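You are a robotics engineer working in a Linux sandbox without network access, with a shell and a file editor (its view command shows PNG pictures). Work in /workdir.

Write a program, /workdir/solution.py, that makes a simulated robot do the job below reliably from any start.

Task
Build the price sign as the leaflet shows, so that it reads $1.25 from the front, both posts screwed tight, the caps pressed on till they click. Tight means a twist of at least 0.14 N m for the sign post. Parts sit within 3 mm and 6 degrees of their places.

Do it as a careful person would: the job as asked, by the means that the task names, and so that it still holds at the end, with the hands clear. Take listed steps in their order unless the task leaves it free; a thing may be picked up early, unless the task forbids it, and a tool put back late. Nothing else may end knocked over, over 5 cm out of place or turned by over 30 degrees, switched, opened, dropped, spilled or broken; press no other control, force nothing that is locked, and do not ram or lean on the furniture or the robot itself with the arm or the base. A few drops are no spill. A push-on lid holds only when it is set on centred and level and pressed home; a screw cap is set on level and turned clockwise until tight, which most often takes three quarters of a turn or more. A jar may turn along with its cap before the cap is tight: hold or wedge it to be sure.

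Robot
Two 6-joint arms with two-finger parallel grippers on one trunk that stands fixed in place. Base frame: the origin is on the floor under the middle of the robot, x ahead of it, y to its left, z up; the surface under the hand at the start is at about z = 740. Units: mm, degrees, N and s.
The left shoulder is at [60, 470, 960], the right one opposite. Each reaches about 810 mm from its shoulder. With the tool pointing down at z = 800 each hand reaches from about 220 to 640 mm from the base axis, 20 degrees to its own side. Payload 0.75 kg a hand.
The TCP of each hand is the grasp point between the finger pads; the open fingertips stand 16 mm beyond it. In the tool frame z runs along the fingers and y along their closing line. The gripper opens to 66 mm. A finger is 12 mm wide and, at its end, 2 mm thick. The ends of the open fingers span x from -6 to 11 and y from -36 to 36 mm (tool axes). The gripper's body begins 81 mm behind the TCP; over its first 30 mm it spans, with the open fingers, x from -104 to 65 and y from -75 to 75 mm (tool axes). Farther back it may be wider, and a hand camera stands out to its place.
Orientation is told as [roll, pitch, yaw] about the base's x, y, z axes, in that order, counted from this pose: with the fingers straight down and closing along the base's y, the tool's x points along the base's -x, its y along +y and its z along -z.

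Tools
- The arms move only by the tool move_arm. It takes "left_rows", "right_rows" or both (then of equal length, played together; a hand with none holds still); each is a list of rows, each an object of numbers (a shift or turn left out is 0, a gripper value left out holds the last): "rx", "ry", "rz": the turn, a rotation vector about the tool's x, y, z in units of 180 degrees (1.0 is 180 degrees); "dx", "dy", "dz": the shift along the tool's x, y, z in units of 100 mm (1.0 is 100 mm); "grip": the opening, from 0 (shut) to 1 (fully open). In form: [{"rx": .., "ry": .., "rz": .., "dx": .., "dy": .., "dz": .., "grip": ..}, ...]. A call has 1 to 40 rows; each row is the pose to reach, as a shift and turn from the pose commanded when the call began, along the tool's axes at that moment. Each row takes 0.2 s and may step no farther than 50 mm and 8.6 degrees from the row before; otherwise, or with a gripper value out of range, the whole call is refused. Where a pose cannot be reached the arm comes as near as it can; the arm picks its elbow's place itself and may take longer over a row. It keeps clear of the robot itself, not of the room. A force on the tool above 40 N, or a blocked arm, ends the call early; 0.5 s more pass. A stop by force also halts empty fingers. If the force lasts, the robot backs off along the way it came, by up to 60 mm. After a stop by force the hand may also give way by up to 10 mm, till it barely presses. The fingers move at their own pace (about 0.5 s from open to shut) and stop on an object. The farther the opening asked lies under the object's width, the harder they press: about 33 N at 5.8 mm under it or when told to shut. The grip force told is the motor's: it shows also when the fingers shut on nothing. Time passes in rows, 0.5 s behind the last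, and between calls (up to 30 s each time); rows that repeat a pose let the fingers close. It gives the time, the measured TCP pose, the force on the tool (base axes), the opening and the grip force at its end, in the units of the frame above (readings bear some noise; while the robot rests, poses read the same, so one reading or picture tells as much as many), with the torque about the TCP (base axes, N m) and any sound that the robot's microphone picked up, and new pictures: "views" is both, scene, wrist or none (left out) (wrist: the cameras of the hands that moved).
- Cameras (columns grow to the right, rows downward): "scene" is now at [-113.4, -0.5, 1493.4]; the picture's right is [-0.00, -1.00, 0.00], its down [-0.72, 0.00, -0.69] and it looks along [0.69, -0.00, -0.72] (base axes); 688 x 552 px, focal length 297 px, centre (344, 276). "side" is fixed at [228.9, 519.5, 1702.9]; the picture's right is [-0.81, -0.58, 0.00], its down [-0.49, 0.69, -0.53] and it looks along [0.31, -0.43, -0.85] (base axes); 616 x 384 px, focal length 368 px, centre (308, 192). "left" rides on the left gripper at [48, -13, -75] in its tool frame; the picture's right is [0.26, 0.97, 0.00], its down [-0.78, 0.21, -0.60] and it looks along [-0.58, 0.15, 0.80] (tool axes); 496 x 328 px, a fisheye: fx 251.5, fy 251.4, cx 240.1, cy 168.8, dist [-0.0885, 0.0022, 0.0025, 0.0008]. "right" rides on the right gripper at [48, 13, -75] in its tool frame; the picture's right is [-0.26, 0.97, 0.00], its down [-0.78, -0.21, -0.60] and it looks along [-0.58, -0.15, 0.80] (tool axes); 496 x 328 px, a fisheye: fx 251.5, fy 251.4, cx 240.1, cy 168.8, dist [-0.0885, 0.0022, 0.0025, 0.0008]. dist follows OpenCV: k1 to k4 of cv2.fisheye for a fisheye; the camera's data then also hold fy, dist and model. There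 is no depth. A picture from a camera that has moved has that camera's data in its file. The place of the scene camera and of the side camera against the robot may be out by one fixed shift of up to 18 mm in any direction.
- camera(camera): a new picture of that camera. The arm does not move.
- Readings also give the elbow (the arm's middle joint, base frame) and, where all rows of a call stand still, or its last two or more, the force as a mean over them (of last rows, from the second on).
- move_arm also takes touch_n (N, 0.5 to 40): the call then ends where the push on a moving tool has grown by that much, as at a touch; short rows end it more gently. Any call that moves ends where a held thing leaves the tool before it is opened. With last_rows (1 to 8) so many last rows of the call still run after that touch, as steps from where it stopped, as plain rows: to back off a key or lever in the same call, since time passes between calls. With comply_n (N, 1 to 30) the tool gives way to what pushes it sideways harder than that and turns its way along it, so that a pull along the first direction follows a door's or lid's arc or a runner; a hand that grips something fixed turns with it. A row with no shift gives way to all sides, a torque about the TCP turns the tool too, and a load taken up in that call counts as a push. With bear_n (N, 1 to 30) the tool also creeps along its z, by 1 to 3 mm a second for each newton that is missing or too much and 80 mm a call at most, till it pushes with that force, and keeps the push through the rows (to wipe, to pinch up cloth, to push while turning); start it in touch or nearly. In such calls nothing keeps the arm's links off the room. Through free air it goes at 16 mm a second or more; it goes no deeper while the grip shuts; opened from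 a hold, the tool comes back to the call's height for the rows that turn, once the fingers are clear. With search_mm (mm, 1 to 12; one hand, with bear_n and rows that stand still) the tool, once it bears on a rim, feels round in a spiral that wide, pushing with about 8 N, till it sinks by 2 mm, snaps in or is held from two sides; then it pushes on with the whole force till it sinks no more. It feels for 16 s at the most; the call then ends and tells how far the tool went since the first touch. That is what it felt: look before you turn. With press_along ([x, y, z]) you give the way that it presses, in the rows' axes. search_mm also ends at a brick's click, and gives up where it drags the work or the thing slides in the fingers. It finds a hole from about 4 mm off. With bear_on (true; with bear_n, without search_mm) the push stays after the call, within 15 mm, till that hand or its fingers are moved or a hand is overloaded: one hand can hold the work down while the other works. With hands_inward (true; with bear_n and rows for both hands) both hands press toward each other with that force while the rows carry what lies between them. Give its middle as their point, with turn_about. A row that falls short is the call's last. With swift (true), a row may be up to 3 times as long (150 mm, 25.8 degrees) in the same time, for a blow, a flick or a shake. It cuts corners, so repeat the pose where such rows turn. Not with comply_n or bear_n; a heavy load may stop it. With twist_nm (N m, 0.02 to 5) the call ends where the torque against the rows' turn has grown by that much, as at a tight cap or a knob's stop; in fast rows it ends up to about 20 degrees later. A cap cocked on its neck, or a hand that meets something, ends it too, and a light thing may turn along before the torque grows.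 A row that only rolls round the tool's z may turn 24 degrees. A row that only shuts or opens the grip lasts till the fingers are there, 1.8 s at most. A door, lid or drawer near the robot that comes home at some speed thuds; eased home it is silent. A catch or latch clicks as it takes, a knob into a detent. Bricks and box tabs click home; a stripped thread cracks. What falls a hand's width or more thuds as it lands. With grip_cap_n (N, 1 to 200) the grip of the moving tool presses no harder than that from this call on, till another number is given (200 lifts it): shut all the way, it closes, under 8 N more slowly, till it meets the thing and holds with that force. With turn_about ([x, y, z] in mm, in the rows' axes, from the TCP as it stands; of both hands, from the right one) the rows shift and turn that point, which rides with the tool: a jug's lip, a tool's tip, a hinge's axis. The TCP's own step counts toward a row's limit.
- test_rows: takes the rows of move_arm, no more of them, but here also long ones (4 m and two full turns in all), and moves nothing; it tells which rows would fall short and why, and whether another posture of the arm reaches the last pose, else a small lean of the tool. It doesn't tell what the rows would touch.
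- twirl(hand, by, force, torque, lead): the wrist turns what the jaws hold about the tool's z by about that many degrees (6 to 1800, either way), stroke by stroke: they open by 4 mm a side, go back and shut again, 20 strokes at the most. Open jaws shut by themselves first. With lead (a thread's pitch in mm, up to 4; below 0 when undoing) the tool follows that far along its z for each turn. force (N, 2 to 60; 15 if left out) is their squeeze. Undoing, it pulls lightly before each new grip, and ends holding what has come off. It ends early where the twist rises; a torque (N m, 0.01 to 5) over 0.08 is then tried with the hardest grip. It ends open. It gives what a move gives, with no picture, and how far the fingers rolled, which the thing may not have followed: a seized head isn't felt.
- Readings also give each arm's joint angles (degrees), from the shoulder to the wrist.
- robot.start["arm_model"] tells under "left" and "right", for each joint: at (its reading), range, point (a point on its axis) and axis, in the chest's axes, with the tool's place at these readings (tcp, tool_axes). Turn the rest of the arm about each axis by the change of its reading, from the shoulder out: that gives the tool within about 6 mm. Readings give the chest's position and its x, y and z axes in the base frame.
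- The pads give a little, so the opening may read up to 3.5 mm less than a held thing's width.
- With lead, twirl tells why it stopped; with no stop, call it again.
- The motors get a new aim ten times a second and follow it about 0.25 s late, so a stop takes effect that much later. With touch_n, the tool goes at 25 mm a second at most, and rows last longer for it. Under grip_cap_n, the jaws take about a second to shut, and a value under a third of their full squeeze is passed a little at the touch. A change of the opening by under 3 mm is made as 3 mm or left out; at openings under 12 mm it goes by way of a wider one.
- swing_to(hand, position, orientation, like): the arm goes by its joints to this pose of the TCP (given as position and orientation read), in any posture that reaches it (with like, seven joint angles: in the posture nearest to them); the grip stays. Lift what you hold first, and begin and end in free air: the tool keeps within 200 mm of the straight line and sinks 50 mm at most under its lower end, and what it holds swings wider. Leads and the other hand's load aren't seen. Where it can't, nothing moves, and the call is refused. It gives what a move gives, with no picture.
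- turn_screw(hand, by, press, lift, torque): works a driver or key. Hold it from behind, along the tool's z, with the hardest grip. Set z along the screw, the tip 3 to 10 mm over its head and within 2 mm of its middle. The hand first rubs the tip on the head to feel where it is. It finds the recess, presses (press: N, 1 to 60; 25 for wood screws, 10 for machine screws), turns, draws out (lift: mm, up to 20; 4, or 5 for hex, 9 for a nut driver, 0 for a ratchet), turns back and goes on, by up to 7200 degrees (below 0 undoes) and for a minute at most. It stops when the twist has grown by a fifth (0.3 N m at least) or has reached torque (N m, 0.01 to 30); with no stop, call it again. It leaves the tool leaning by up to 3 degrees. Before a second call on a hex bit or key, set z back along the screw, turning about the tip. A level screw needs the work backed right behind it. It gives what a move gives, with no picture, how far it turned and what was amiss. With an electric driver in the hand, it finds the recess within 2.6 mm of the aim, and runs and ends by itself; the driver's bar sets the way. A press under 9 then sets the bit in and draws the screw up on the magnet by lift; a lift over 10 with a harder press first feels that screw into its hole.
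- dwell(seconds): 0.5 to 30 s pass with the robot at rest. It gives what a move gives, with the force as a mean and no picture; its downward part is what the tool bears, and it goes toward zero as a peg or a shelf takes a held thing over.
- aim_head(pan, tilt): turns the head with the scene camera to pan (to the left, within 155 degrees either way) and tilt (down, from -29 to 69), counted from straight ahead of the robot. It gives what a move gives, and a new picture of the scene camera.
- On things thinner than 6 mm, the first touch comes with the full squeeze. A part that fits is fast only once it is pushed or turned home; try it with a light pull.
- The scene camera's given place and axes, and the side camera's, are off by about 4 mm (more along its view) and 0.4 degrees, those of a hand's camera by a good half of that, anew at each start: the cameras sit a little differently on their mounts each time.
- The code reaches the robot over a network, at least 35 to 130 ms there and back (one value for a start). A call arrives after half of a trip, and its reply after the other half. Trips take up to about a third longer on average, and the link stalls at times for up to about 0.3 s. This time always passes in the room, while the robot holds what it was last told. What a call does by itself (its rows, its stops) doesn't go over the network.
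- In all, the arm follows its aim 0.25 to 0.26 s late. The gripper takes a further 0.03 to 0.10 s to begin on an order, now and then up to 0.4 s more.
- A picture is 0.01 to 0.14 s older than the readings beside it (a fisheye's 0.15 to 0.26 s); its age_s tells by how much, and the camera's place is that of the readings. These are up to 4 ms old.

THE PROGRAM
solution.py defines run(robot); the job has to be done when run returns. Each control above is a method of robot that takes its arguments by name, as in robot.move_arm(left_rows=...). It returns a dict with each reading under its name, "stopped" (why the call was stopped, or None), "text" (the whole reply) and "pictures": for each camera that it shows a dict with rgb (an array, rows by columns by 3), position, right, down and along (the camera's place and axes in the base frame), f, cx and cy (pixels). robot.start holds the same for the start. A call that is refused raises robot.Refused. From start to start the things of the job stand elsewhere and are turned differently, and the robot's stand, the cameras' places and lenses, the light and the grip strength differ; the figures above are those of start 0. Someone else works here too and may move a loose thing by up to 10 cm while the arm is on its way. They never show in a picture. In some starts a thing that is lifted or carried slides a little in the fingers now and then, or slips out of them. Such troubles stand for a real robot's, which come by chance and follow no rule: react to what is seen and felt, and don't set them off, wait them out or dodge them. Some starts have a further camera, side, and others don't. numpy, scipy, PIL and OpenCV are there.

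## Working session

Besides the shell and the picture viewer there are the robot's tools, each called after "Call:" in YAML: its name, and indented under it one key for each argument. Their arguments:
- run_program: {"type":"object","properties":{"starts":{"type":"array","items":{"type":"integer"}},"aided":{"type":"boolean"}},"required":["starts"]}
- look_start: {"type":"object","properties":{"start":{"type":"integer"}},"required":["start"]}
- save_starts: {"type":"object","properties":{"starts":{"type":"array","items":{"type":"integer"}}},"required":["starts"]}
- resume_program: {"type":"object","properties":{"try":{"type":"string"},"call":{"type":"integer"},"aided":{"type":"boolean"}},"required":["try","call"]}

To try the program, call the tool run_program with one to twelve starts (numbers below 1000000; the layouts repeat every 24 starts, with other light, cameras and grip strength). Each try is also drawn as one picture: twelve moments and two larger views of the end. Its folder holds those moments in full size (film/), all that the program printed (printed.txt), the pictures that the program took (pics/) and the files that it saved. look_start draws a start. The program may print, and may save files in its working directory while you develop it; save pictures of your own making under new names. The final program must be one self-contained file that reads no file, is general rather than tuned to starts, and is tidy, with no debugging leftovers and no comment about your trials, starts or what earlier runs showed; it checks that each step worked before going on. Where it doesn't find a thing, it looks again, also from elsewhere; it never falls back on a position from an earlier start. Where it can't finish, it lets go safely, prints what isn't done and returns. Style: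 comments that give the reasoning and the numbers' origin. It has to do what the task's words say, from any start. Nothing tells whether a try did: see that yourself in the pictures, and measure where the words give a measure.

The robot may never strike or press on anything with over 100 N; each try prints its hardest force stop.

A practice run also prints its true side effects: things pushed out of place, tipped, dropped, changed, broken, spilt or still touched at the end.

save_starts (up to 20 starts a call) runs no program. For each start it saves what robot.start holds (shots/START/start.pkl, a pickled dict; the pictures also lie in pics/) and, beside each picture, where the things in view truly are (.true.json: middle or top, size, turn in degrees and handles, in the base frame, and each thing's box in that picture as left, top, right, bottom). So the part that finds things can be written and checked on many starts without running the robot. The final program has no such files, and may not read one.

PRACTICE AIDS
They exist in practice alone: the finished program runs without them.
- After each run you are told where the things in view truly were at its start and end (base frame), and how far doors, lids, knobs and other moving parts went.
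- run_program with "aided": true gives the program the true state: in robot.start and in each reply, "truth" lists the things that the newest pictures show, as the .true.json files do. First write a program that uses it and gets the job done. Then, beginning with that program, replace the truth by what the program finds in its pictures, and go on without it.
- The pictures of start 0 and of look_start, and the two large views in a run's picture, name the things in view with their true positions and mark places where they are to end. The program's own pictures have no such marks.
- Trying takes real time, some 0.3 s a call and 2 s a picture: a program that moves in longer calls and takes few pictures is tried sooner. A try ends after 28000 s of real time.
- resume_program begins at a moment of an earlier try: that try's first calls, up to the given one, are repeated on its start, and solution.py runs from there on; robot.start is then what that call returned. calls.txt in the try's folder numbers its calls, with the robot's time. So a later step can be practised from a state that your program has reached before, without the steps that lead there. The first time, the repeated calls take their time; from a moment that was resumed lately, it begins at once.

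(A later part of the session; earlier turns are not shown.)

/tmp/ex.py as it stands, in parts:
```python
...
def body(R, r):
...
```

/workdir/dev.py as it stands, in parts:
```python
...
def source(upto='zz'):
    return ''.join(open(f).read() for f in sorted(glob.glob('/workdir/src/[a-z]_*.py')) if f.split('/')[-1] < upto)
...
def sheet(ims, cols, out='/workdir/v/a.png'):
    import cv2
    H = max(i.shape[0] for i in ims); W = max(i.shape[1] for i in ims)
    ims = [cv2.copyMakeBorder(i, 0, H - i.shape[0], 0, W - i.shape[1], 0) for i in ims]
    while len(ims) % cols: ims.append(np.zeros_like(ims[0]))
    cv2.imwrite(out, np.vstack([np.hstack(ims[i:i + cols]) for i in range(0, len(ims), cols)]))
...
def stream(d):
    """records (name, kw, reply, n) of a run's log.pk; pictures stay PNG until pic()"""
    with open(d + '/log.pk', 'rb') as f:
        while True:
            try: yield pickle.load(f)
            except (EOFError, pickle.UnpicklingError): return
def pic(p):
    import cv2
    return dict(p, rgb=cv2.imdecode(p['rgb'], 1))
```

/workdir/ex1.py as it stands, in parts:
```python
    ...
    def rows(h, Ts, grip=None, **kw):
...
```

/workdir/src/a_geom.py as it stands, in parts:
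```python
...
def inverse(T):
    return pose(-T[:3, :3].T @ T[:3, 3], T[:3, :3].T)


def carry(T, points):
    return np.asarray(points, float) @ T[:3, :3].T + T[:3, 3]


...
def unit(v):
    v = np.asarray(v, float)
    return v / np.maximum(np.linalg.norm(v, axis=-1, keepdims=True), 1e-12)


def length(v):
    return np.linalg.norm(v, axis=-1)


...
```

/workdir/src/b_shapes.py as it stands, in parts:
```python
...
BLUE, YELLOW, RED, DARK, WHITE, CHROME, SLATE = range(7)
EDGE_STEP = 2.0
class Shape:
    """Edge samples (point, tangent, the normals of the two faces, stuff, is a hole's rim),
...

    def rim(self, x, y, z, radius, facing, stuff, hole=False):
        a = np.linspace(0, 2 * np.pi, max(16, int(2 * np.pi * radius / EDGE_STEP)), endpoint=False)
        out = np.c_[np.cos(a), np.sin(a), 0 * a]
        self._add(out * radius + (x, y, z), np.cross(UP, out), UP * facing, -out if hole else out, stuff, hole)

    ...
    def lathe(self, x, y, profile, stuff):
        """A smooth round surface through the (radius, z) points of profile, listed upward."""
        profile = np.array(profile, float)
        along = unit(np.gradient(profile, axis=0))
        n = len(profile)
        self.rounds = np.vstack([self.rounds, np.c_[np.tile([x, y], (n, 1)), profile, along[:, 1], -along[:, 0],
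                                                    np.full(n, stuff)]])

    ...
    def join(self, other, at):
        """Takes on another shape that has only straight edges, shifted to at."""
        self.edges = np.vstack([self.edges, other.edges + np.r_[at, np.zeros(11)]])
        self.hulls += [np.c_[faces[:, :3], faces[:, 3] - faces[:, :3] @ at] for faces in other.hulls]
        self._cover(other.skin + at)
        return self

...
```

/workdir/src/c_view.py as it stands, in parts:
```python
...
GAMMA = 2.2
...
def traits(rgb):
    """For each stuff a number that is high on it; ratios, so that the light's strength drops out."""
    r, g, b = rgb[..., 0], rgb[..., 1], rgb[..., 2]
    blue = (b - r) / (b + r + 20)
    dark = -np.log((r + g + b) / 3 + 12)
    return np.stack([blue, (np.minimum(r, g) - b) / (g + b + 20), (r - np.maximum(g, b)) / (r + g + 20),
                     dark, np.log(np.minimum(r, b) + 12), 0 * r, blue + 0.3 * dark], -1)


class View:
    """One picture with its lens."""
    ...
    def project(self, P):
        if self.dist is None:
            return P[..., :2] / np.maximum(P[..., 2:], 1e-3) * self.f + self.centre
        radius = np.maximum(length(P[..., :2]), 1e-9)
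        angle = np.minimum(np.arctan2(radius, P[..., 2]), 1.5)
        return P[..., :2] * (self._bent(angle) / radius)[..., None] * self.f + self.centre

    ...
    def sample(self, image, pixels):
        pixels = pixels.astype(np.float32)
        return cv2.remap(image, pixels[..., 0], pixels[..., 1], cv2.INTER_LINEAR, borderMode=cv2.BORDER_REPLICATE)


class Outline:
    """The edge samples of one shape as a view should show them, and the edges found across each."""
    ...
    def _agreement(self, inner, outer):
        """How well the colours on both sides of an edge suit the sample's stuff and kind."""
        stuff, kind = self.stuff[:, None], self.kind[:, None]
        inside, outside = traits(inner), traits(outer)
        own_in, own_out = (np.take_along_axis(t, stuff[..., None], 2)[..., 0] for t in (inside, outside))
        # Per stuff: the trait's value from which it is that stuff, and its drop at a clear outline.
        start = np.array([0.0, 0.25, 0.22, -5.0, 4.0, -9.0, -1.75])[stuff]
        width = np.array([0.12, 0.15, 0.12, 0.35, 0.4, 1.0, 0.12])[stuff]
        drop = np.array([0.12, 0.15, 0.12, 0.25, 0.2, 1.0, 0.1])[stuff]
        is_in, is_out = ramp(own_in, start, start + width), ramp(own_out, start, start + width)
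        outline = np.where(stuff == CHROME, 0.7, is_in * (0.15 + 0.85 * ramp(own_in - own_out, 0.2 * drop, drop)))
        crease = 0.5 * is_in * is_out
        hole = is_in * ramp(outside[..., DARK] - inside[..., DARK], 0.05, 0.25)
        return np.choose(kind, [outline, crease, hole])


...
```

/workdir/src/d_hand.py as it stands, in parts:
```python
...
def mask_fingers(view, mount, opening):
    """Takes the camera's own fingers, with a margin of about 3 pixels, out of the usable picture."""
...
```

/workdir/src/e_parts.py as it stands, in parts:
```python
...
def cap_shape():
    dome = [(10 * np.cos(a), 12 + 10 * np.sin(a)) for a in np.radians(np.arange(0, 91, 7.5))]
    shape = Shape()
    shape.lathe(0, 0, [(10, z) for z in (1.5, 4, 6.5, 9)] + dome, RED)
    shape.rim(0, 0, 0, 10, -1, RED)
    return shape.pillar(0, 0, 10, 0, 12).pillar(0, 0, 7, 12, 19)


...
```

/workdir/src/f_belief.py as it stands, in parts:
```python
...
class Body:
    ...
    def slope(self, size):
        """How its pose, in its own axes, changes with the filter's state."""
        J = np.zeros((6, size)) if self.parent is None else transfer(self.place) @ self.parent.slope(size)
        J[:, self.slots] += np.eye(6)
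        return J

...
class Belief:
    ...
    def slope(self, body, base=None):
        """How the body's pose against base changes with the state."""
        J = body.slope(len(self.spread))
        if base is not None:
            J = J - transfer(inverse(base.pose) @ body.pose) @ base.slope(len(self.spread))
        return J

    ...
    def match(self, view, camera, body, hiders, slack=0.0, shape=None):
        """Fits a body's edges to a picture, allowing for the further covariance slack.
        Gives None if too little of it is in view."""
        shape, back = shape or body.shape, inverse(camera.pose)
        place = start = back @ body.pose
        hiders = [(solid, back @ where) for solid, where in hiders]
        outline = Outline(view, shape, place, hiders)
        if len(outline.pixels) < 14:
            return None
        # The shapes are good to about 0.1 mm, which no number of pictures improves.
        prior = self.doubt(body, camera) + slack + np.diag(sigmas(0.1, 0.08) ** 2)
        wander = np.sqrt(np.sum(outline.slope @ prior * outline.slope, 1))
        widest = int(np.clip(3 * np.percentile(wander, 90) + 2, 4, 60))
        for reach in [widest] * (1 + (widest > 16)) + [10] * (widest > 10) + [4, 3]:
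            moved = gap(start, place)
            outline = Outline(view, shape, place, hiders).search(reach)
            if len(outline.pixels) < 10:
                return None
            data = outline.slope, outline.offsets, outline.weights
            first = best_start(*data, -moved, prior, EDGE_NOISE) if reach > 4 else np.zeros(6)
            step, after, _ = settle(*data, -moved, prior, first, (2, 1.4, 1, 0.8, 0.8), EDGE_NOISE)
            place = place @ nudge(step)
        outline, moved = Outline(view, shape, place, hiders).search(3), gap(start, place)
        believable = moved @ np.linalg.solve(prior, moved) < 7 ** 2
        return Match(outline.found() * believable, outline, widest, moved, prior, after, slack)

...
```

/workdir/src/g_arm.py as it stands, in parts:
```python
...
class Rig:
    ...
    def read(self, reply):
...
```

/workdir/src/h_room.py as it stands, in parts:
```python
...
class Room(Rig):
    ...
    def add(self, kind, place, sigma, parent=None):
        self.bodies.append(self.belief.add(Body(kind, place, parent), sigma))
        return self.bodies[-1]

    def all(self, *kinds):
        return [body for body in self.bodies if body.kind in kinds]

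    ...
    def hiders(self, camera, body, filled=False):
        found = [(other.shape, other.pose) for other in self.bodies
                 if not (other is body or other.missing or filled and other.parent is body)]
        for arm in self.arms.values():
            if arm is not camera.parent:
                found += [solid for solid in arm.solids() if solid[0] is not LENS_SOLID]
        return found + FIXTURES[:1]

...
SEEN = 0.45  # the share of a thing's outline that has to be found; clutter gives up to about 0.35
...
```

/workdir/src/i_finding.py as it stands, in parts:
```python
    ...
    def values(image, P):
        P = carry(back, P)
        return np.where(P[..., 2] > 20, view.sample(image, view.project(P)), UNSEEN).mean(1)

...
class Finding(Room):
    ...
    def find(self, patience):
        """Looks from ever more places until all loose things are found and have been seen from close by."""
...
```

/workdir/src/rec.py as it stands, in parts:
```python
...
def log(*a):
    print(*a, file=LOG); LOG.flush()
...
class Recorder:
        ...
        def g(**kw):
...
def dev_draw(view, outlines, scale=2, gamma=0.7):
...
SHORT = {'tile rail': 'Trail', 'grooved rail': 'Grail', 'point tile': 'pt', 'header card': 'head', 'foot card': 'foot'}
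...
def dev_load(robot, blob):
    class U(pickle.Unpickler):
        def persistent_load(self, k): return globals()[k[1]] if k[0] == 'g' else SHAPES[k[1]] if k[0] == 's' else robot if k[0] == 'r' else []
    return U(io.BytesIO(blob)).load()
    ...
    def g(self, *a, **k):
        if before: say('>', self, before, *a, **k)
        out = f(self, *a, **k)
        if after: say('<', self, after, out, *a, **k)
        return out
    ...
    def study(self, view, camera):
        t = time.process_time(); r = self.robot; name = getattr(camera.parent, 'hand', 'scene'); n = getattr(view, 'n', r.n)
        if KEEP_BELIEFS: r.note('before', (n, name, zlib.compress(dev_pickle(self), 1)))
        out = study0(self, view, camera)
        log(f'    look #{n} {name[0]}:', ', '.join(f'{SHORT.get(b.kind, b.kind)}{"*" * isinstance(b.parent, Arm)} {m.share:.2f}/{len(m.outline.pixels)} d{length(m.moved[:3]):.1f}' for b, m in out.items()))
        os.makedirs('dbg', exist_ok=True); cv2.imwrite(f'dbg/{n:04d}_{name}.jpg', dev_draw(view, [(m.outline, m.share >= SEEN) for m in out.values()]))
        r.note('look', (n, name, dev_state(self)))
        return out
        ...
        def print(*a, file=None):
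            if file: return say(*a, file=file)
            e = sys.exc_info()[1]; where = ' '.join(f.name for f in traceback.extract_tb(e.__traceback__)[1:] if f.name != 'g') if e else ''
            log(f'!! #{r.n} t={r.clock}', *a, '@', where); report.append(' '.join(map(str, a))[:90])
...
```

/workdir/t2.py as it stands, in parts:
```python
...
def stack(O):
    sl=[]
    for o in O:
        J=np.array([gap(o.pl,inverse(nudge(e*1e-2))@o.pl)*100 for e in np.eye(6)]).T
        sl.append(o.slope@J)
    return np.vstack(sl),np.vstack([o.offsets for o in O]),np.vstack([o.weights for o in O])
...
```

View /workdir/v/a.png

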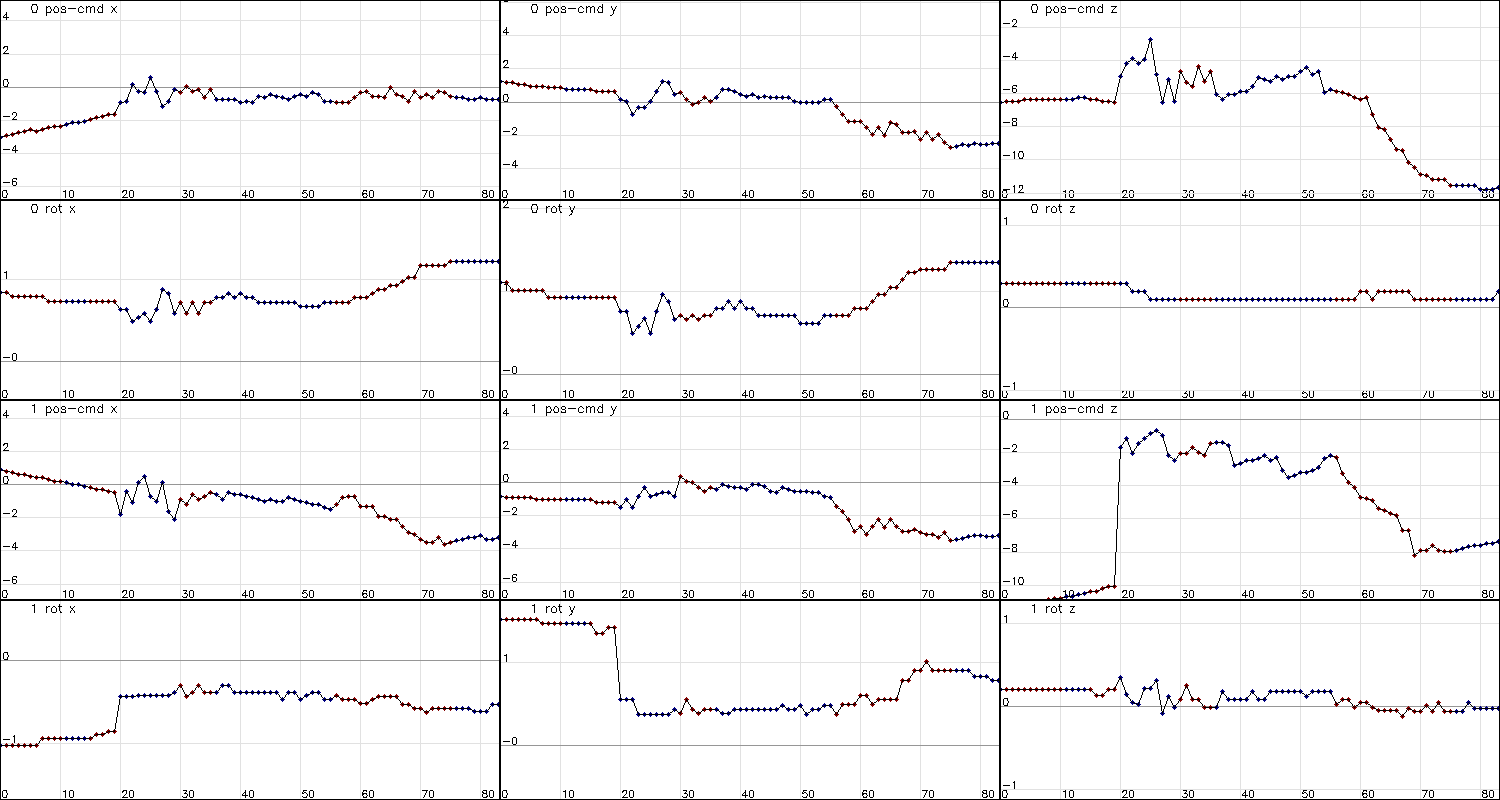

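```bash
cd /workdir && cat > rp.py <<'EOF'
# offline replay: looks(dir, pred) yields (n, job, view, camera) ; python rp.py RUN START n...
from dev import *
import os
exec(source()); _cwd=os.getcwd(); os.chdir('/tmp'); exec(open('/workdir/src/rec.py').read()); os.chdir(_cwd)
class NoRobot:
    class Refused(Exception): pass
def looks(d, pred):
    pics={}
    for name,kw,r,n in stream(d):
        if name=='camera':
            pics[n]=r; pics.pop(n-6,None)
        if name=='note' and kw=='before' and pred(r[0]):
            job=dev_load(NoRobot(), zlib.decompress(r[2])); h=r[1]
            view=View(pic(pics[r[0]]['pictures'][h]))
            if h!='scene': mask_fingers(view, job.arms[h].camera.place, job.arms[h].opening)
            view.truth=pics[r[0]].get('truth')
            yield r[0], job, view, job.arms[h].camera if h!='scene' else job.head
def summary(out): return ', '.join(f'{SHORT.get(b.kind, b.kind)}{"*" * isinstance(b.parent, Arm)} {m.share:.2f}/{len(m.outline.pixels)} d{length(m.moved[:3]):.1f}' for b, m in out.items())
def crop(view, out, body, cam, half=45, scale=4):
    im=dev_draw(view,[(m.outline,m.share>=SEEN) for m in out.values()],scale)
    u,v=view.project(carry(inverse(cam.pose)@body.pose,(body.shape.low+body.shape.high)/2))
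    u,v=(view.width-u)*scale,(view.height-v)*scale
    return cv2.getRectSubPix(np.ascontiguousarray(im),(2*half*scale,2*half*scale),(float(u),float(v)))
if __name__=='__main__':
    d=f'runs/{int(sys.argv[1]):03d}_start{sys.argv[2]}'; ns=[int(a) for a in sys.argv[3:]]; ims=[]
    for n,job,view,cam in looks(d,lambda n:n in ns):
        out=job.study(view,cam); print(n,summary(out)); ims.append(dev_draw(view,[(m.outline,m.share>=SEEN) for m in out.values()]))
    sheet(ims,min(2,len(ims)))
EOF
grep -h "^!!" runs/016_*/log.txt | sed 's/^!! #[0-9]* t=[0-9.]* //' | sort | uniq -c | sort -rn | cut -c1-170; for s in 25 27 30 32 36 41 42 47; do echo $s; grep -B3 "^!!.*cap is not" runs/016_start$s/log.txt | grep "look #" | sed 's/: .*\(cap\* [0-9./]*\).*/ \1/; s/: .*[0-9]$/ none/' | tr '\n' ';' | tr -s ' '; echo; done
```

```text
     21 the right cap: the cap is not where it was @ press_cap fetch_for fetch take check_hold confirm
      8 while clearing the hands: the cap is not where it was @ relocate take check_hold confirm
      6 the right cap: the cap does not click on @ press_cap
      5 tightening the right post: the post does not get tight @ tighten
      4 the tile '.': no grip on the point tile suits @ slot_tile fetch_for fetch
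      3 the left cap: the cap is not where it was @ press_cap fetch_for fetch take check_hold confirm
      3 the grooved rail: the grooved rail cannot be moved from where it is @ hang_rail fetch_for fetch relocate
      3 bringing the grooved rail within reach: the grooved rail cannot be moved from where it is @ gather_rail relocate
      2 tightening the left post: the post does not get tight @ tighten
      2 the tile '2': no grip on the tile suits @ slot_tile fetch_for fetch
      2 the tile '$': the left arm was stopped on its way @ slot_tile bring watch
      2 bringing the base within reach: the base is not where it was @ <lambda> place_base pull close_in confirm
      1 while clearing the hands: the point tile is not where it was @ relocate set_down check_hold confirm
      1 the tile rail: the tile rail has slipped out @ hang_rail fetch_for fetch take check_hold
      1 the tile rail: the right arm was stopped: stopped in row 8 (right hand): the held thing left the tool; the commanded pose is now the measured one @ hang_rail fetc
      1 the tile '5': the tile does not go in @ slot_tile enter enter
      1 the tile '2': the tile is not where it was @ slot_tile settle is_home confirm
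      1 the tile '.': a straight move is out of reach @ slot_tile enter enter slide
      1 the tile '.': a pose is out of the right arm's reach @ slot_tile bring approach travel
      1 the right cap: the cap is not where it was @ press_cap press_on confirm
      1 the right cap: the cap is not where it was @ press_cap fetch_for fetch take close_in confirm
      1 the header card: the header card is not where it was @ slot_header settle is_home confirm
      1 the grooved rail: the grooved rail does not go in @ hang_rail enter enter
      1 bringing the base within reach: something is no longer where it was @ <lambda> place_base
25
 look #722 l none; look #728 l none; look #734 l none; look #737 l none;
27
 look #737 l none; look #743 l none; look #749 l none; look #752 l none;
30
 look #635 l none; look #682 l none; look #688 l none; look #694 l none; look #697 l none;
32
 look #851 l none; look #856 l none; look #860 r none; look #862 l none; look #866 r none; look #868 l none; look #871 l none;
36
 look #784 l none; look #791 l none; look #795 r none; look #797 l none; look #801 r none; look #803 l none; look #806 l none;
41
 look #732 l none; look #750 l none; look #756 l none; look #759 l none;
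42
 look #684 l none; look #691 l none; look #695 r none; look #697 l none; look #701 r none; look #703 l none; look #706 l none;
47
 look #669 l none; look #675 l none; look #681 l none; look #684 l none;
```

```bash
cd /workdir && python - <<'EOF'
import re
def sub(f,a,b):
    s=open(f).read(); assert s.count(a)==1,(f,a,s.count(a)); open(f,'w').write(s.replace(a,b))
sub('src/e_parts.py','''    dome = [(10 * np.cos(a), 12 + 10 * np.sin(a)) for a in np.radians(np.arange(0, 91, 7.5))]
    shape = Shape()
    shape.lathe(0, 0, [(10, z) for z in (1.5, 4, 6.5, 9)] + dome, RED)
    shape.rim(0, 0, 0, 10, -1, RED)
''','''    dome = [(10 * np.cos(a), 12 + 10 * np.sin(a)) for a in np.radians(np.arange(0, 90, 1.5))]
    shape = Shape()
    shape.lathe(0, 0, [(10, z) for z in range(1, 12)] + dome, RED)
    shape.rim(0, 0, 0, 10, -1, RED, step=1.0)
''')
sub('src/b_shapes.py','''    def rim(self, x, y, z, radius, facing, stuff, hole=False):
        a = np.linspace(0, 2 * np.pi, max(16, int(2 * np.pi * radius / EDGE_STEP)), endpoint=False)''','''    def rim(self, x, y, z, radius, facing, stuff, hole=False, step=EDGE_STEP):
        a = np.linspace(0, 2 * np.pi, max(16, int(2 * np.pi * radius / step)), endpoint=False)''')
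sub('src/f_belief.py','''        if len(outline.pixels) < 14:
            return None''','''        fewest = 9 if body.kind == "cap" else 14
        if len(outline.pixels) < fewest:
            return None''')
sub('src/f_belief.py','''            if len(outline.pixels) < 10:''','''            if len(outline.pixels) < fewest - 3:''')
EOF
cat > t42.py <<'EOF'
from rp import *
ims=[]
for st,ns in ((25,(722,)),(27,(737,)),(30,(635,)),(32,(851,)),(36,(784,)),(41,(732,)),(42,(684,)),(47,(669,)),(24,(623,627,628,631,632,636,637,648))):
    for n,job,view,cam in looks(f'runs/016_start{st}',lambda n:n in ns):
        out=job.study(view,cam); c=[b for b in job.all('cap') if isinstance(b.parent,Arm)][0]
        m=out.get(c); print(st,n, m and (round(m.share,2),len(m.outline.pixels),m.moved[:3]))
        ims.append(crop(view,out,c,cam,45,4))
sheet(ims,4)
EOF
python t42.py
```

```text
25 722 (np.float64(0.62), 30, array([-0.01,  0.26, -1.74]))
27 737 (np.float64(0.72), 29, array([-1.31,  0.52,  2.08]))Traceback (most recent call last):
  File "/workdir/t42.py", line 5, in <module>
    out=job.study(view,cam); c=[b for b in job.all('cap') if isinstance(b.parent,Arm)][0]
                               ~~~~~~~~~~~~~~~~~~~~~~~~~~~~~~~~~~~~~~~~~~~~~~~~~~~~~~~^^^
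IndexError: list index out of range
```

View /workdir/v/a.png

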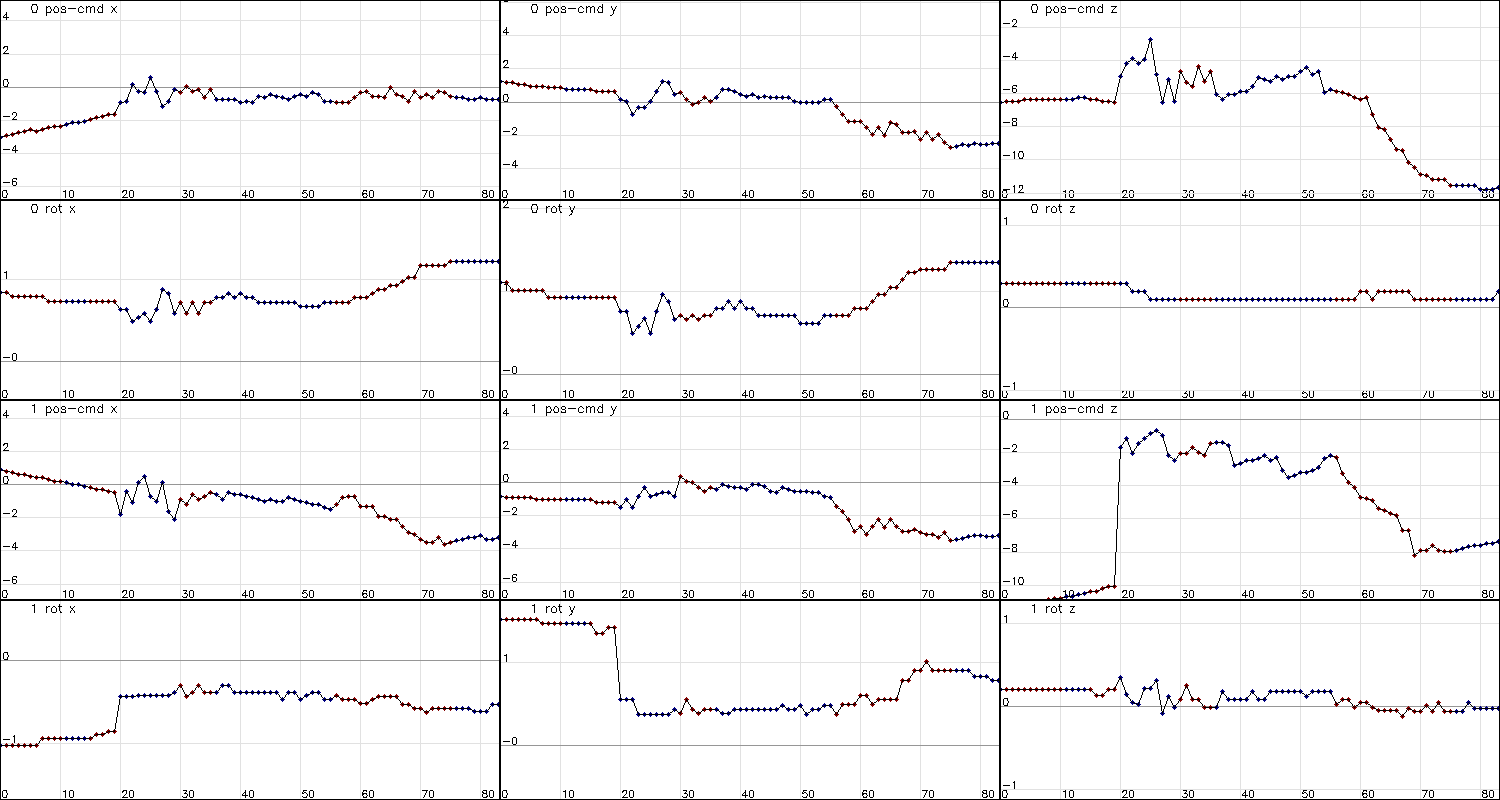

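```bash
cd /workdir && sed -i 's/(30,(635,))/(30,(682,))/' t42.py && python t42.py
```

```text
25 722 (np.float64(0.62), 30, array([-0.01,  0.26, -1.74]))
27 737 (np.float64(0.72), 29, array([-1.31,  0.52,  2.08]))
30 682 (np.float64(0.57), 33, array([ 0.25,  0.27, -2.82]))Traceback (most recent call last):
  File "/workdir/t42.py", line 5, in <module>
    out=job.study(view,cam); c=[b for b in job.all('cap') if isinstance(b.parent,Arm)][0]
                               ~~~~~~~~~~~~~~~~~~~~~~~~~~~~~~~~~~~~~~~~~~~~~~~~~~~~~~~^^^
IndexError: list index out of range
```

View /workdir/v/a.png

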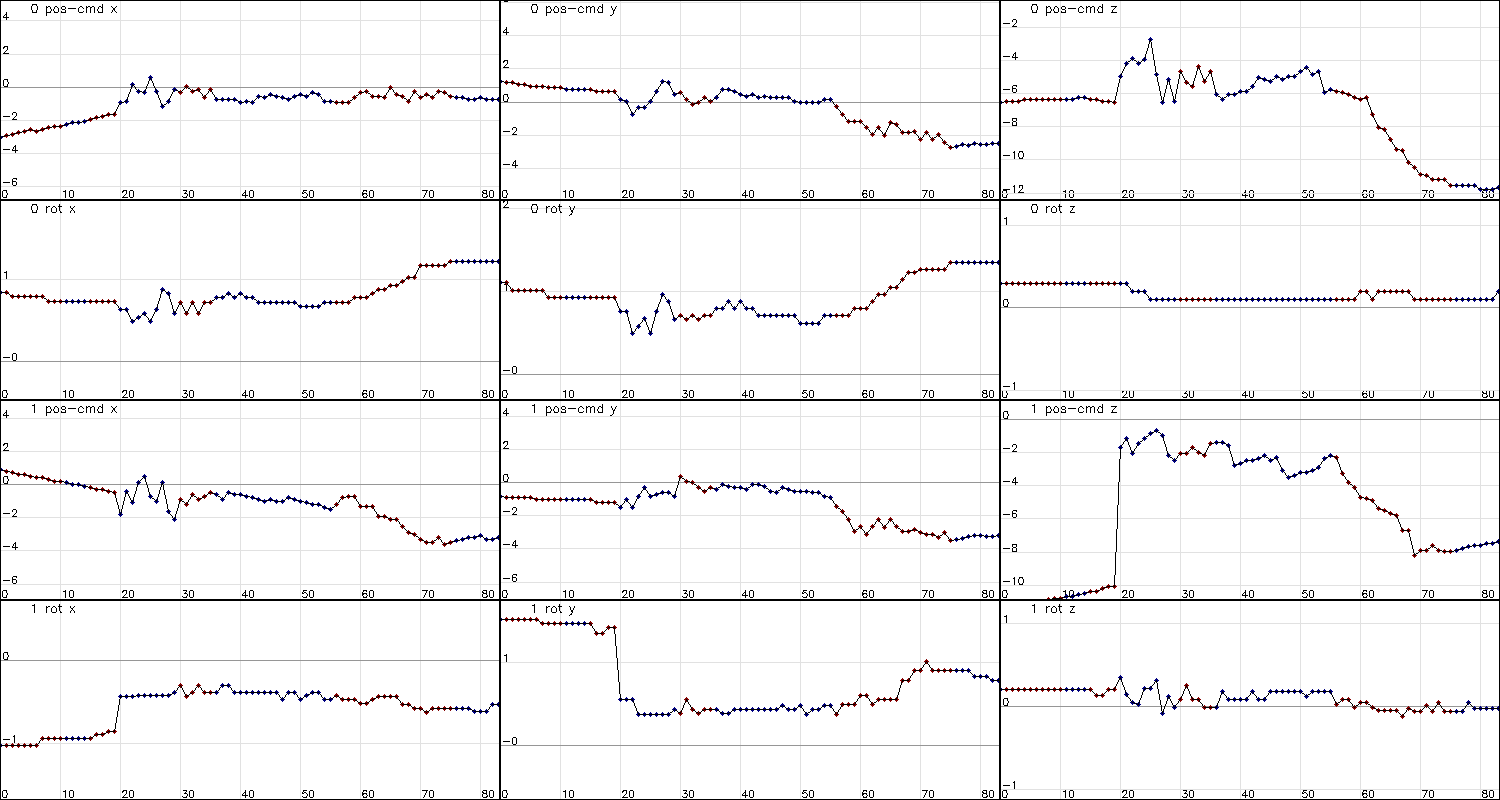

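```bash
cd /workdir && rm v/a.png; cat > t42.py <<'EOF'
from rp import *
ims=[]
for st,ns in ((25,(722,)),(27,(737,)),(30,(682,)),(32,(856,)),(36,(791,)),(41,(750,)),(42,(691,)),(47,(669,)),(24,(623,627,628,631,632,636,637,648))):
    for n,job,view,cam in looks(f'runs/016_start{st}',lambda n:n in ns):
        out=job.study(view,cam); c=[b for b in job.all('cap') if isinstance(b.parent,Arm)]
        if not c: continue
        c=c[0]; m=out.get(c); print(st,n, m and (round(m.share,2),len(m.outline.pixels),m.moved[:3]))
        ims.append(crop(view,out,c,cam,45,4))
sheet(ims,4)
EOF
python t42.py
```

```text
25 722 (np.float64(0.62), 30, array([-0.01,  0.26, -1.74]))
27 737 (np.float64(0.72), 29, array([-1.31,  0.52,  2.08]))
30 682 (np.float64(0.57), 33, array([ 0.25,  0.27, -2.82]))
32 856 (np.float64(0.96), 32, array([-0.36, -1.33,  0.76]))
36 791 (np.float64(0.58), 33, array([-0.95,  0.14,  1.81]))
41 750 (np.float64(0.63), 29, array([ 0.76,  0.02, -2.36]))
42 691 (np.float64(0.76), 31, array([-0.96, -0.01,  1.75]))
47 669 (np.float64(0.59), 29, array([ 0.42,  0.28, -2.59]))
24 623 (np.float64(0.56), 28, array([ 0.57,  0.19, -3.48]))
24 627 (np.float64(0.44), 33, array([ 0.16, -0.05, -0.27]))
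24 628 (np.float64(0.89), 19, array([ 0.87,  0.14, -1.66]))
24 631 (np.float64(0.46), 32, array([ 0.12, -0.01, -0.1 ]))
24 632 (np.float64(0.93), 19, array([ 0.76,  0.17, -1.88]))
24 636 (np.float64(0.52), 33, array([-0.02,  0.01, -0.03]))
24 637 (np.float64(0.94), 17, array([ 0.84,  0.21, -2.2 ]))
24 648 (np.float64(0.79), 19, array([ 1.03,  0.28, -2.92]))
```

View /workdir/v/a.png

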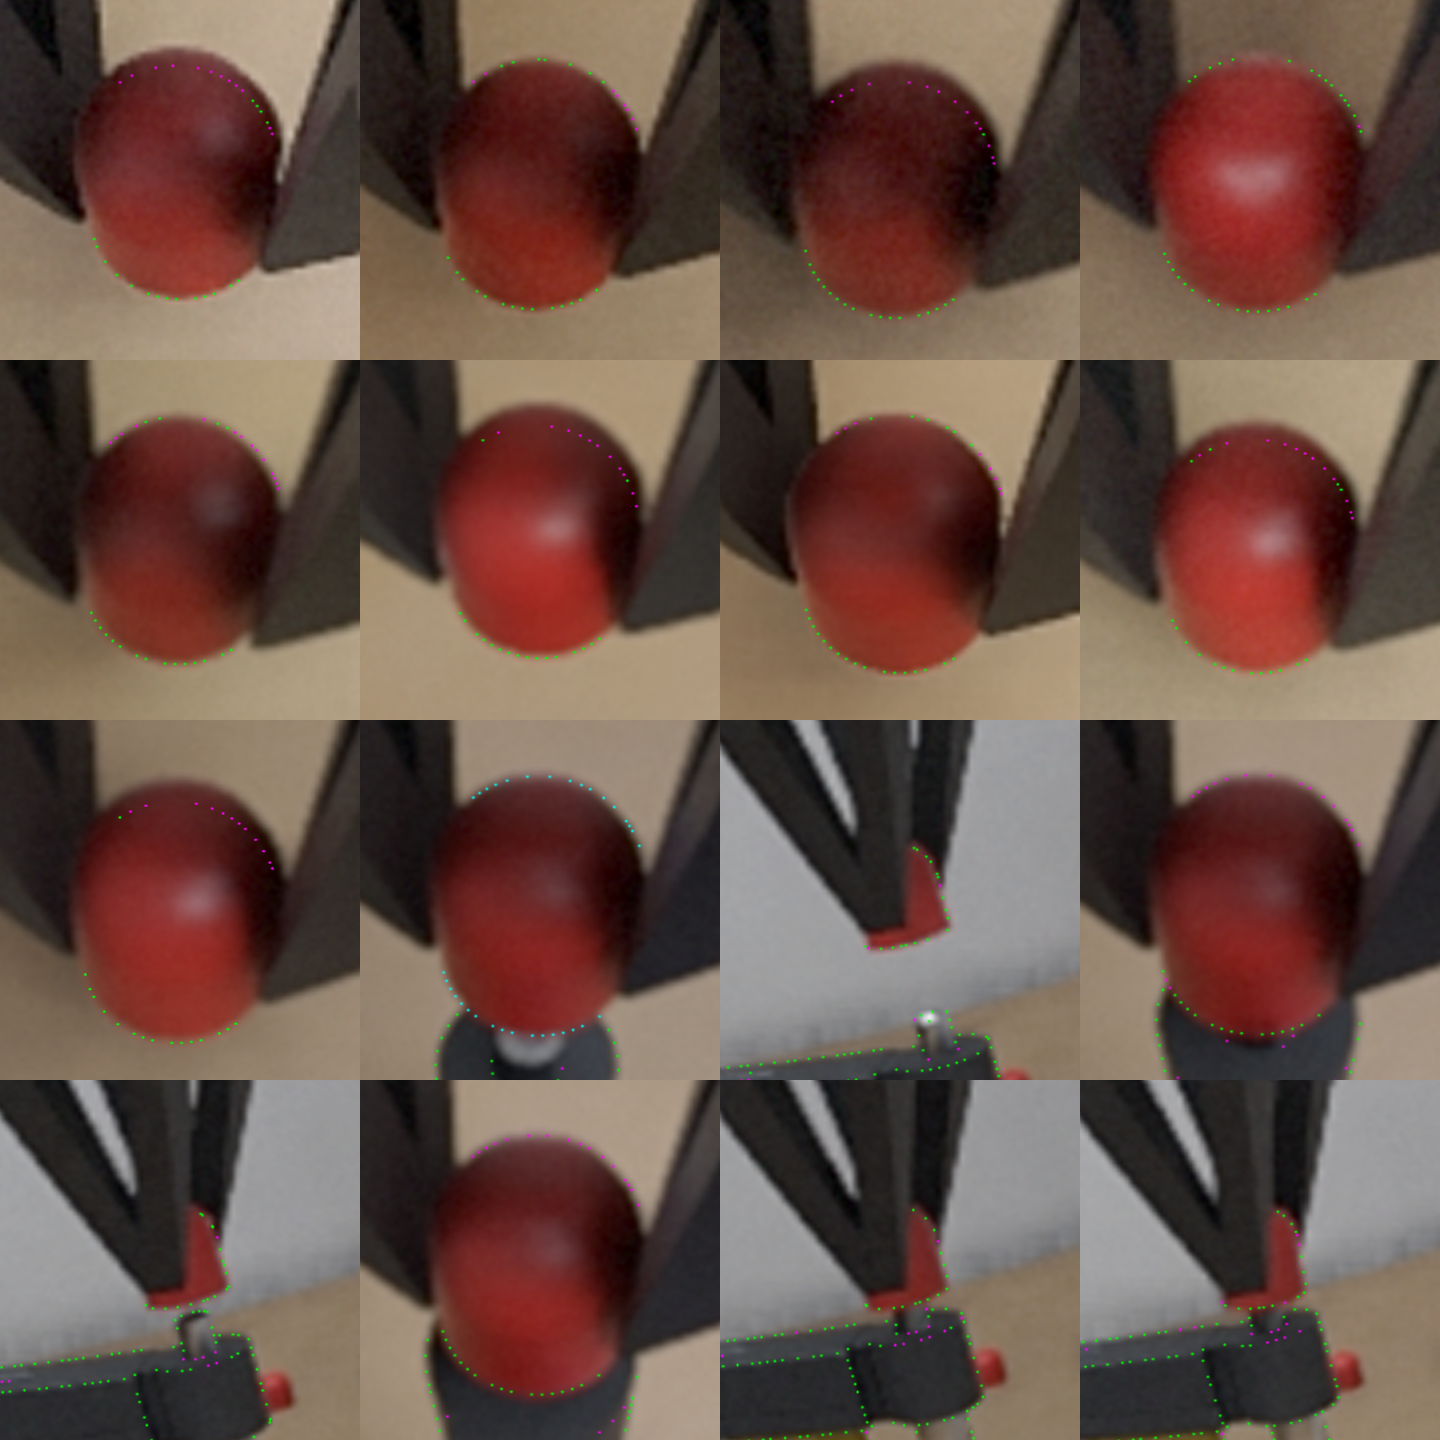

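```bash
cd /workdir && cat > t43.py <<'EOF'
from rp import *
import re
# collect looks with a cap near a camera
keep=[]
for st in (24,25,27,30,32,34,36,38,41,42,47):
    d=f'runs/016_start{st}'; t=open(d+'/log.txt').read(); i=t.find('== the right cap')
    if i<0: continue
    ns=[int(x) for x in re.findall(r'look #(\d+)',t[i:])]; ns=set(ns[:12]+ns[12::5])
    for n,job,view,cam in looks(d,lambda n:n in ns):
        for c in job.all('cap'):
            P=(inverse(cam.pose)@c.pose)[:3,3]
            if not c.lost and length(P)<230 and unit(P)[2]>0.7:
                keep.append((st,n,cam.parent.hand,job.bodies.index(c),zlib.compress(dev_pickle_off(job)) if 0 else None))
pickle.dump(keep,open('caplooks.pkl','wb')); print(len(keep))
EOF
python t43.py; cat > t44.py <<'EOF'
from rp import *
K=pickle.load(open('caplooks.pkl','rb')); rows=[]
for st in sorted({k[0] for k in K}):
    ks={k[1]:k for k in K if k[0]==st}
    for n,job,view,cam in looks(f'runs/016_start{st}',lambda n:n in ks):
        c=job.bodies[ks[n][3]]; back=inverse(cam.pose)
        if c.parent is not cam.parent: continue
        o=Outline(view,c.shape,back@c.pose,[(s,back@w) for s,w in job.hiders(cam,c)])
        steps=np.arange(-9,9.1,.5); line=o.pixels[:,None]+steps[None,:,None]*o.normal[:,None]
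        L=view.sample(view.light,line); rise=length(L[:,2:]-L[:,:-2]); j=rise[:,6:-4].argmax(1)+7; col=L**(1/GAMMA); i=np.arange(len(j))
        top=o.points[:,2]>5
        for tag,m in (('top',top),('bot',~top)):
            if m.sum()>3: rows.append((st,n,tag,np.median(col[i,j-3][m],0),np.median(col[i,j-7][m],0),np.median(col[i,j+3][m],0)))
f=lambda c:(c[0]-c[1]-0.7*(c[1]-c[2]))/(c[0]+c[1]+20); g=lambda c:(c[0]-max(c[1:]))/(c[0]+c[1]+20)
seen=set()
for st,n,tag,a,b,c in rows:
    if (st,tag) in seen: continue
    seen.add((st,tag)); print(st,n,tag,a.round(),b.round(),c.round(),'old %.2f %.2f %.2f'%(g(a),g(b),g(c)),'new %.2f %.2f %.2f'%(f(a),f(b),f(c)))
EOF
python t44.py
```

```text
143
24 627 top [67. 43. 40.] [44. 20. 19.] [125. 105.  87.] old 0.18 0.29 0.08 new 0.16 0.28 0.03
24 627 bot [82. 36. 27.] [82. 24. 20.] [58. 45. 46.] old 0.34 0.46 0.09 new 0.29 0.43 0.11
25 722 top [77. 45. 38.] [59. 22. 21.] [159. 135. 112.] old 0.23 0.36 0.08 new 0.19 0.35 0.02
25 722 bot [110.  47.  34.] [110.  34.  26.] [133. 109.  84.] old 0.36 0.47 0.09 new 0.31 0.43 0.03
27 737 top [58. 33. 23.] [39. 11.  9.] [124.  98.  73.] old 0.22 0.41 0.11 new 0.16 0.39 0.03
27 737 bot [91. 34. 21.] [91. 22. 13.] [110.  81.  57.] old 0.39 0.52 0.13 new 0.33 0.47 0.05
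30 603 top [74. 50. 42.] [41. 16. 15.] [131. 112.  93.] old 0.17 0.32 0.07 new 0.13 0.30 0.02
30 603 bot [66. 31. 21.] [62. 18. 11.] [97. 75. 58.] old 0.30 0.44 0.11 new 0.24 0.40 0.05
32 856 top [84. 26. 20.] [89. 17. 15.] [80. 57. 42.] old 0.45 0.57 0.15 new 0.41 0.56 0.08
32 856 bot [93. 37. 27.] [94. 25. 18.] [97. 70. 52.] old 0.37 0.49 0.14 new 0.32 0.46 0.08
34 849 top [81. 50. 35.] [76. 19. 13.] [149. 119.  87.] old 0.21 0.50 0.10 new 0.13 0.46 0.02
34 849 bot [160.  66.  43.] [163.  49.  30.] [163. 120.  87.] old 0.38 0.50 0.14 new 0.32 0.44 0.06
36 806 top [80. 50. 38.] [56. 18. 14.] [156. 132.  99.] old 0.20 0.40 0.08 new 0.14 0.38 0.00
36 806 bot [116.  58.  40.] [104.  32.  21.] [162. 134. 101.] old 0.30 0.46 0.09 new 0.24 0.41 0.02
38 613 top [68. 36. 27.] [54. 17. 14.] [131. 106.  79.] old 0.26 0.41 0.10 new 0.21 0.39 0.02
38 613 bot [121.  48.  32.] [126.  36.  24.] [131.  98.  70.] old 0.39 0.50 0.13 new 0.33 0.45 0.05
41 750 top [66. 44. 32.] [47. 14. 11.] [140. 113.  84.] old 0.17 0.40 0.10 new 0.10 0.37 0.02
41 750 bot [115.  49.  35.] [113.  25.  17.] [146. 114.  86.] old 0.36 0.55 0.11 new 0.30 0.52 0.04
42 691 top [65. 38. 27.] [52. 16. 12.] [145. 118.  86.] old 0.22 0.41 0.10 new 0.15 0.38 0.02
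42 691 bot [102.  39.  25.] [101.  29.  18.] [114.  83.  59.] old 0.39 0.48 0.14 new 0.32 0.43 0.06
47 672 top [73. 44. 34.] [51. 16. 13.] [134. 113.  88.] old 0.21 0.40 0.08 new 0.16 0.37 0.01
47 672 bot [122.  54.  38.] [127.  35.  24.] [138. 111.  86.] old 0.35 0.50 0.10 new 0.29 0.46 0.04
```

```bash
cd /workdir && cat > ed.py <<'EOF'
def sub(f,a,b,n=1):
    f='/workdir/src/'+f if not f.startswith('/') else f
    s=open(f).read(); assert s.count(a)==n,(f,a[:80],s.count(a)); open(f,'w').write(s.replace(a,b))
def cut(f,a,b,new):
    "replaces from the start of a up to (not including) b"
    f='/workdir/src/'+f; s=open(f).read(); assert s.count(a)==1,(f,a,s.count(a)); i=s.index(a); j=s.index(b,i+1) if b else len(s); open(f,'w').write(s[:i]+new+s[j:])
EOF
python - <<'EOF'
from ed import *
sub('c_view.py','''    return np.stack([blue, (np.minimum(r, g) - b) / (g + b + 20), (r - np.maximum(g, b)) / (r + g + 20),
                     dark, np.log(np.minimum(r, b) + 12), 0 * r, blue + 0.3 * dark], -1)''','''    red = (r - np.maximum(g, b) - 0.7 * np.maximum(g - b, 0)) / (r + g + 20)  # near 0 on the table's wood
    return np.stack([blue, (np.minimum(r, g) - b) / (g + b + 20), red, dark, np.log(np.minimum(r, b) + 12),
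                     0 * r, blue + 0.3 * dark], -1)''')
sub('c_view.py','[0.0, 0.25, 0.22, -5.0','[0.0, 0.25, 0.06, -5.0')
sub('c_view.py','width = np.array([0.12, 0.15, 0.12,','width = np.array([0.12, 0.15, 0.08,')
sub('c_view.py','drop = np.array([0.12, 0.15, 0.12,','drop = np.array([0.12, 0.15, 0.1,')
EOF
python t42.py
```

```text
25 722 (np.float64(0.97), 33, array([-1.58,  0.4 ,  2.08]))
27 737 (np.float64(0.99), 28, array([-1.35,  0.53,  2.19]))
30 682 (np.float64(0.89), 33, array([-1.73, -0.37,  1.68]))
32 856 (np.float64(1.0), 34, array([-0.39, -1.37,  0.82]))
36 791 (np.float64(0.91), 33, array([-1.02,  0.2 ,  2.1 ]))
41 750 (np.float64(0.85), 31, array([-1.36,  0.33,  2.34]))
42 691 (np.float64(1.0), 30, array([-1.07,  0.04,  2.18]))
47 669 (np.float64(0.89), 29, array([-1.26, -0.3 ,  1.43]))
24 623 (np.float64(0.88), 32, array([-1.6 , -0.43,  1.32]))
24 627 (np.float64(0.79), 31, array([-0.17, -0.12,  0.45]))
24 628 (np.float64(0.95), 19, array([ 1.02,  0.17, -1.71]))
24 631 (np.float64(0.87), 29, array([-0.09, -0.01,  0.36]))
24 632 (np.float64(0.95), 19, array([ 0.77,  0.18, -1.91]))
24 636 (np.float64(0.85), 30, array([-0.25, -0.04,  0.53]))
24 637 (np.float64(0.84), 19, array([ 0.82,  0.21, -2.32]))
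24 648 (np.float64(0.85), 20, array([ 1.  ,  0.28, -3.1 ]))
```

```bash
cd /workdir && cat > t45.py <<'EOF'
from rp import *
K=pickle.load(open('caplooks.pkl','rb')); D=[]
for st in sorted({k[0] for k in K}):
    ks={k[1]:k for k in K if k[0]==st}
    for n,job,view,cam in looks(f'runs/016_start{st}',lambda n:n in ks):
        c=job.bodies[ks[n][3]]; before=inverse(cam.pose)@c.pose
        kind='own' if c.parent is cam.parent else 'watch' if isinstance(c.parent,Arm) else 'table' if c.parent is None else 'post'
        out=job.study(view,cam); m=out.get(c)
        if m is None or m.share<0.7: continue
        o=m.outline; w=o.weights*(np.abs(o.offsets)<2); j=w.argmax(1); i=np.arange(len(j)); ok=w.max(1)>0.2
        place=inverse(cam.pose)@c.pose
        D.append((st,n,kind,o.points[ok],o.slope[ok],o.offsets[i,j][ok],m.moved,m.prior,inverse(place)[:3,3]))
pickle.dump(D,open('capfit.pkl','wb'))
import collections; print(collections.Counter(d[2] for d in D))
EOF
python t45.py; cat > t46.py <<'EOF'
from dev import *; exec(source())
D=pickle.load(open('capfit.pkl','rb'))
knots=np.array([-12,-6,0,15,30,45,60,75,90.])
def fit(kinds):
    n=len(knots)+1; A=np.eye(n)*0.3; b=np.zeros(n)
    for st,k,kind,P,S,off,moved,prior,eye in D:
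        if kind not in kinds: continue
        r=length(P[:,:2]); a=np.where(P[:,2]>12,np.degrees(np.arctan2(P[:,2]-12,r)),P[:,2]-12)
        out=np.c_[P[:,:2]/np.maximum(r,1e-6)[:,None]*np.cos(np.radians(a.clip(0)))[:,None],np.sin(np.radians(a.clip(0)))]
        g=np.sum(S[:,:3]*out,1); W=np.array([np.interp(a,knots,np.eye(len(knots))[i]) for i in range(len(knots))]).T*g[:,None]
        W=np.c_[W,(P[:,2]<0.01)*S[:,2]]
        s=unit(eye); pr=prior.copy(); pr[:3,:3]+=9*(np.eye(3)-np.outer(s,s))+np.outer(s,s)*(1 if kind!='own' else 9)
        # offsets + S@moved = S x + W d
        y=off+S@moved; C=np.linalg.inv(S@pr@S.T+np.eye(len(y))*0.5**2)
        A+=W.T@C@W; b+=W.T@C@y
    A[-1,-1]+=1e4
    print(kinds,np.linalg.solve(A,b)[:-1],'\n     sd',np.sqrt(np.diag(np.linalg.inv(A)))[:-1])
for k in (['table'],['watch'],['post'],['own'],['table','watch','post','own']): fit(k)
EOF
python t46.py
```

```text
Counter({'own': 62, 'table': 26, 'post': 6, 'watch': 1})
['table'] [-0.29 -0.15 -0.09  0.6   1.11  1.35  0.97  0.07  0.  ] 
     sd [0.04 0.05 0.04 0.04 0.07 0.12 0.24 1.72 1.83]
['watch'] [-0.5   0.58  0.54  0.3   0.66  0.58  0.    0.    0.  ] 
     sd [0.47 0.52 0.55 0.5  0.59 0.8  1.83 1.83 1.83]
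['post'] [-0.09 -0.07  0.01  0.31  0.44  0.84  0.32  0.06  0.1 ] 
     sd [0.11 0.11 0.1  0.12 0.2  0.35 0.43 0.39 1.48]
['own'] [-0.16  0.    0.33  0.64  0.77  1.08  0.61  0.13  0.  ] 
     sd [0.07 1.83 0.33 0.07 0.09 0.11 0.19 0.2  1.83]
['table', 'watch', 'post', 'own'] [-0.19 -0.12 -0.08  0.6   0.84  1.15  0.73  0.24  0.39] 
     sd [0.03 0.04 0.03 0.03 0.04 0.06 0.13 0.15 1.38]
```

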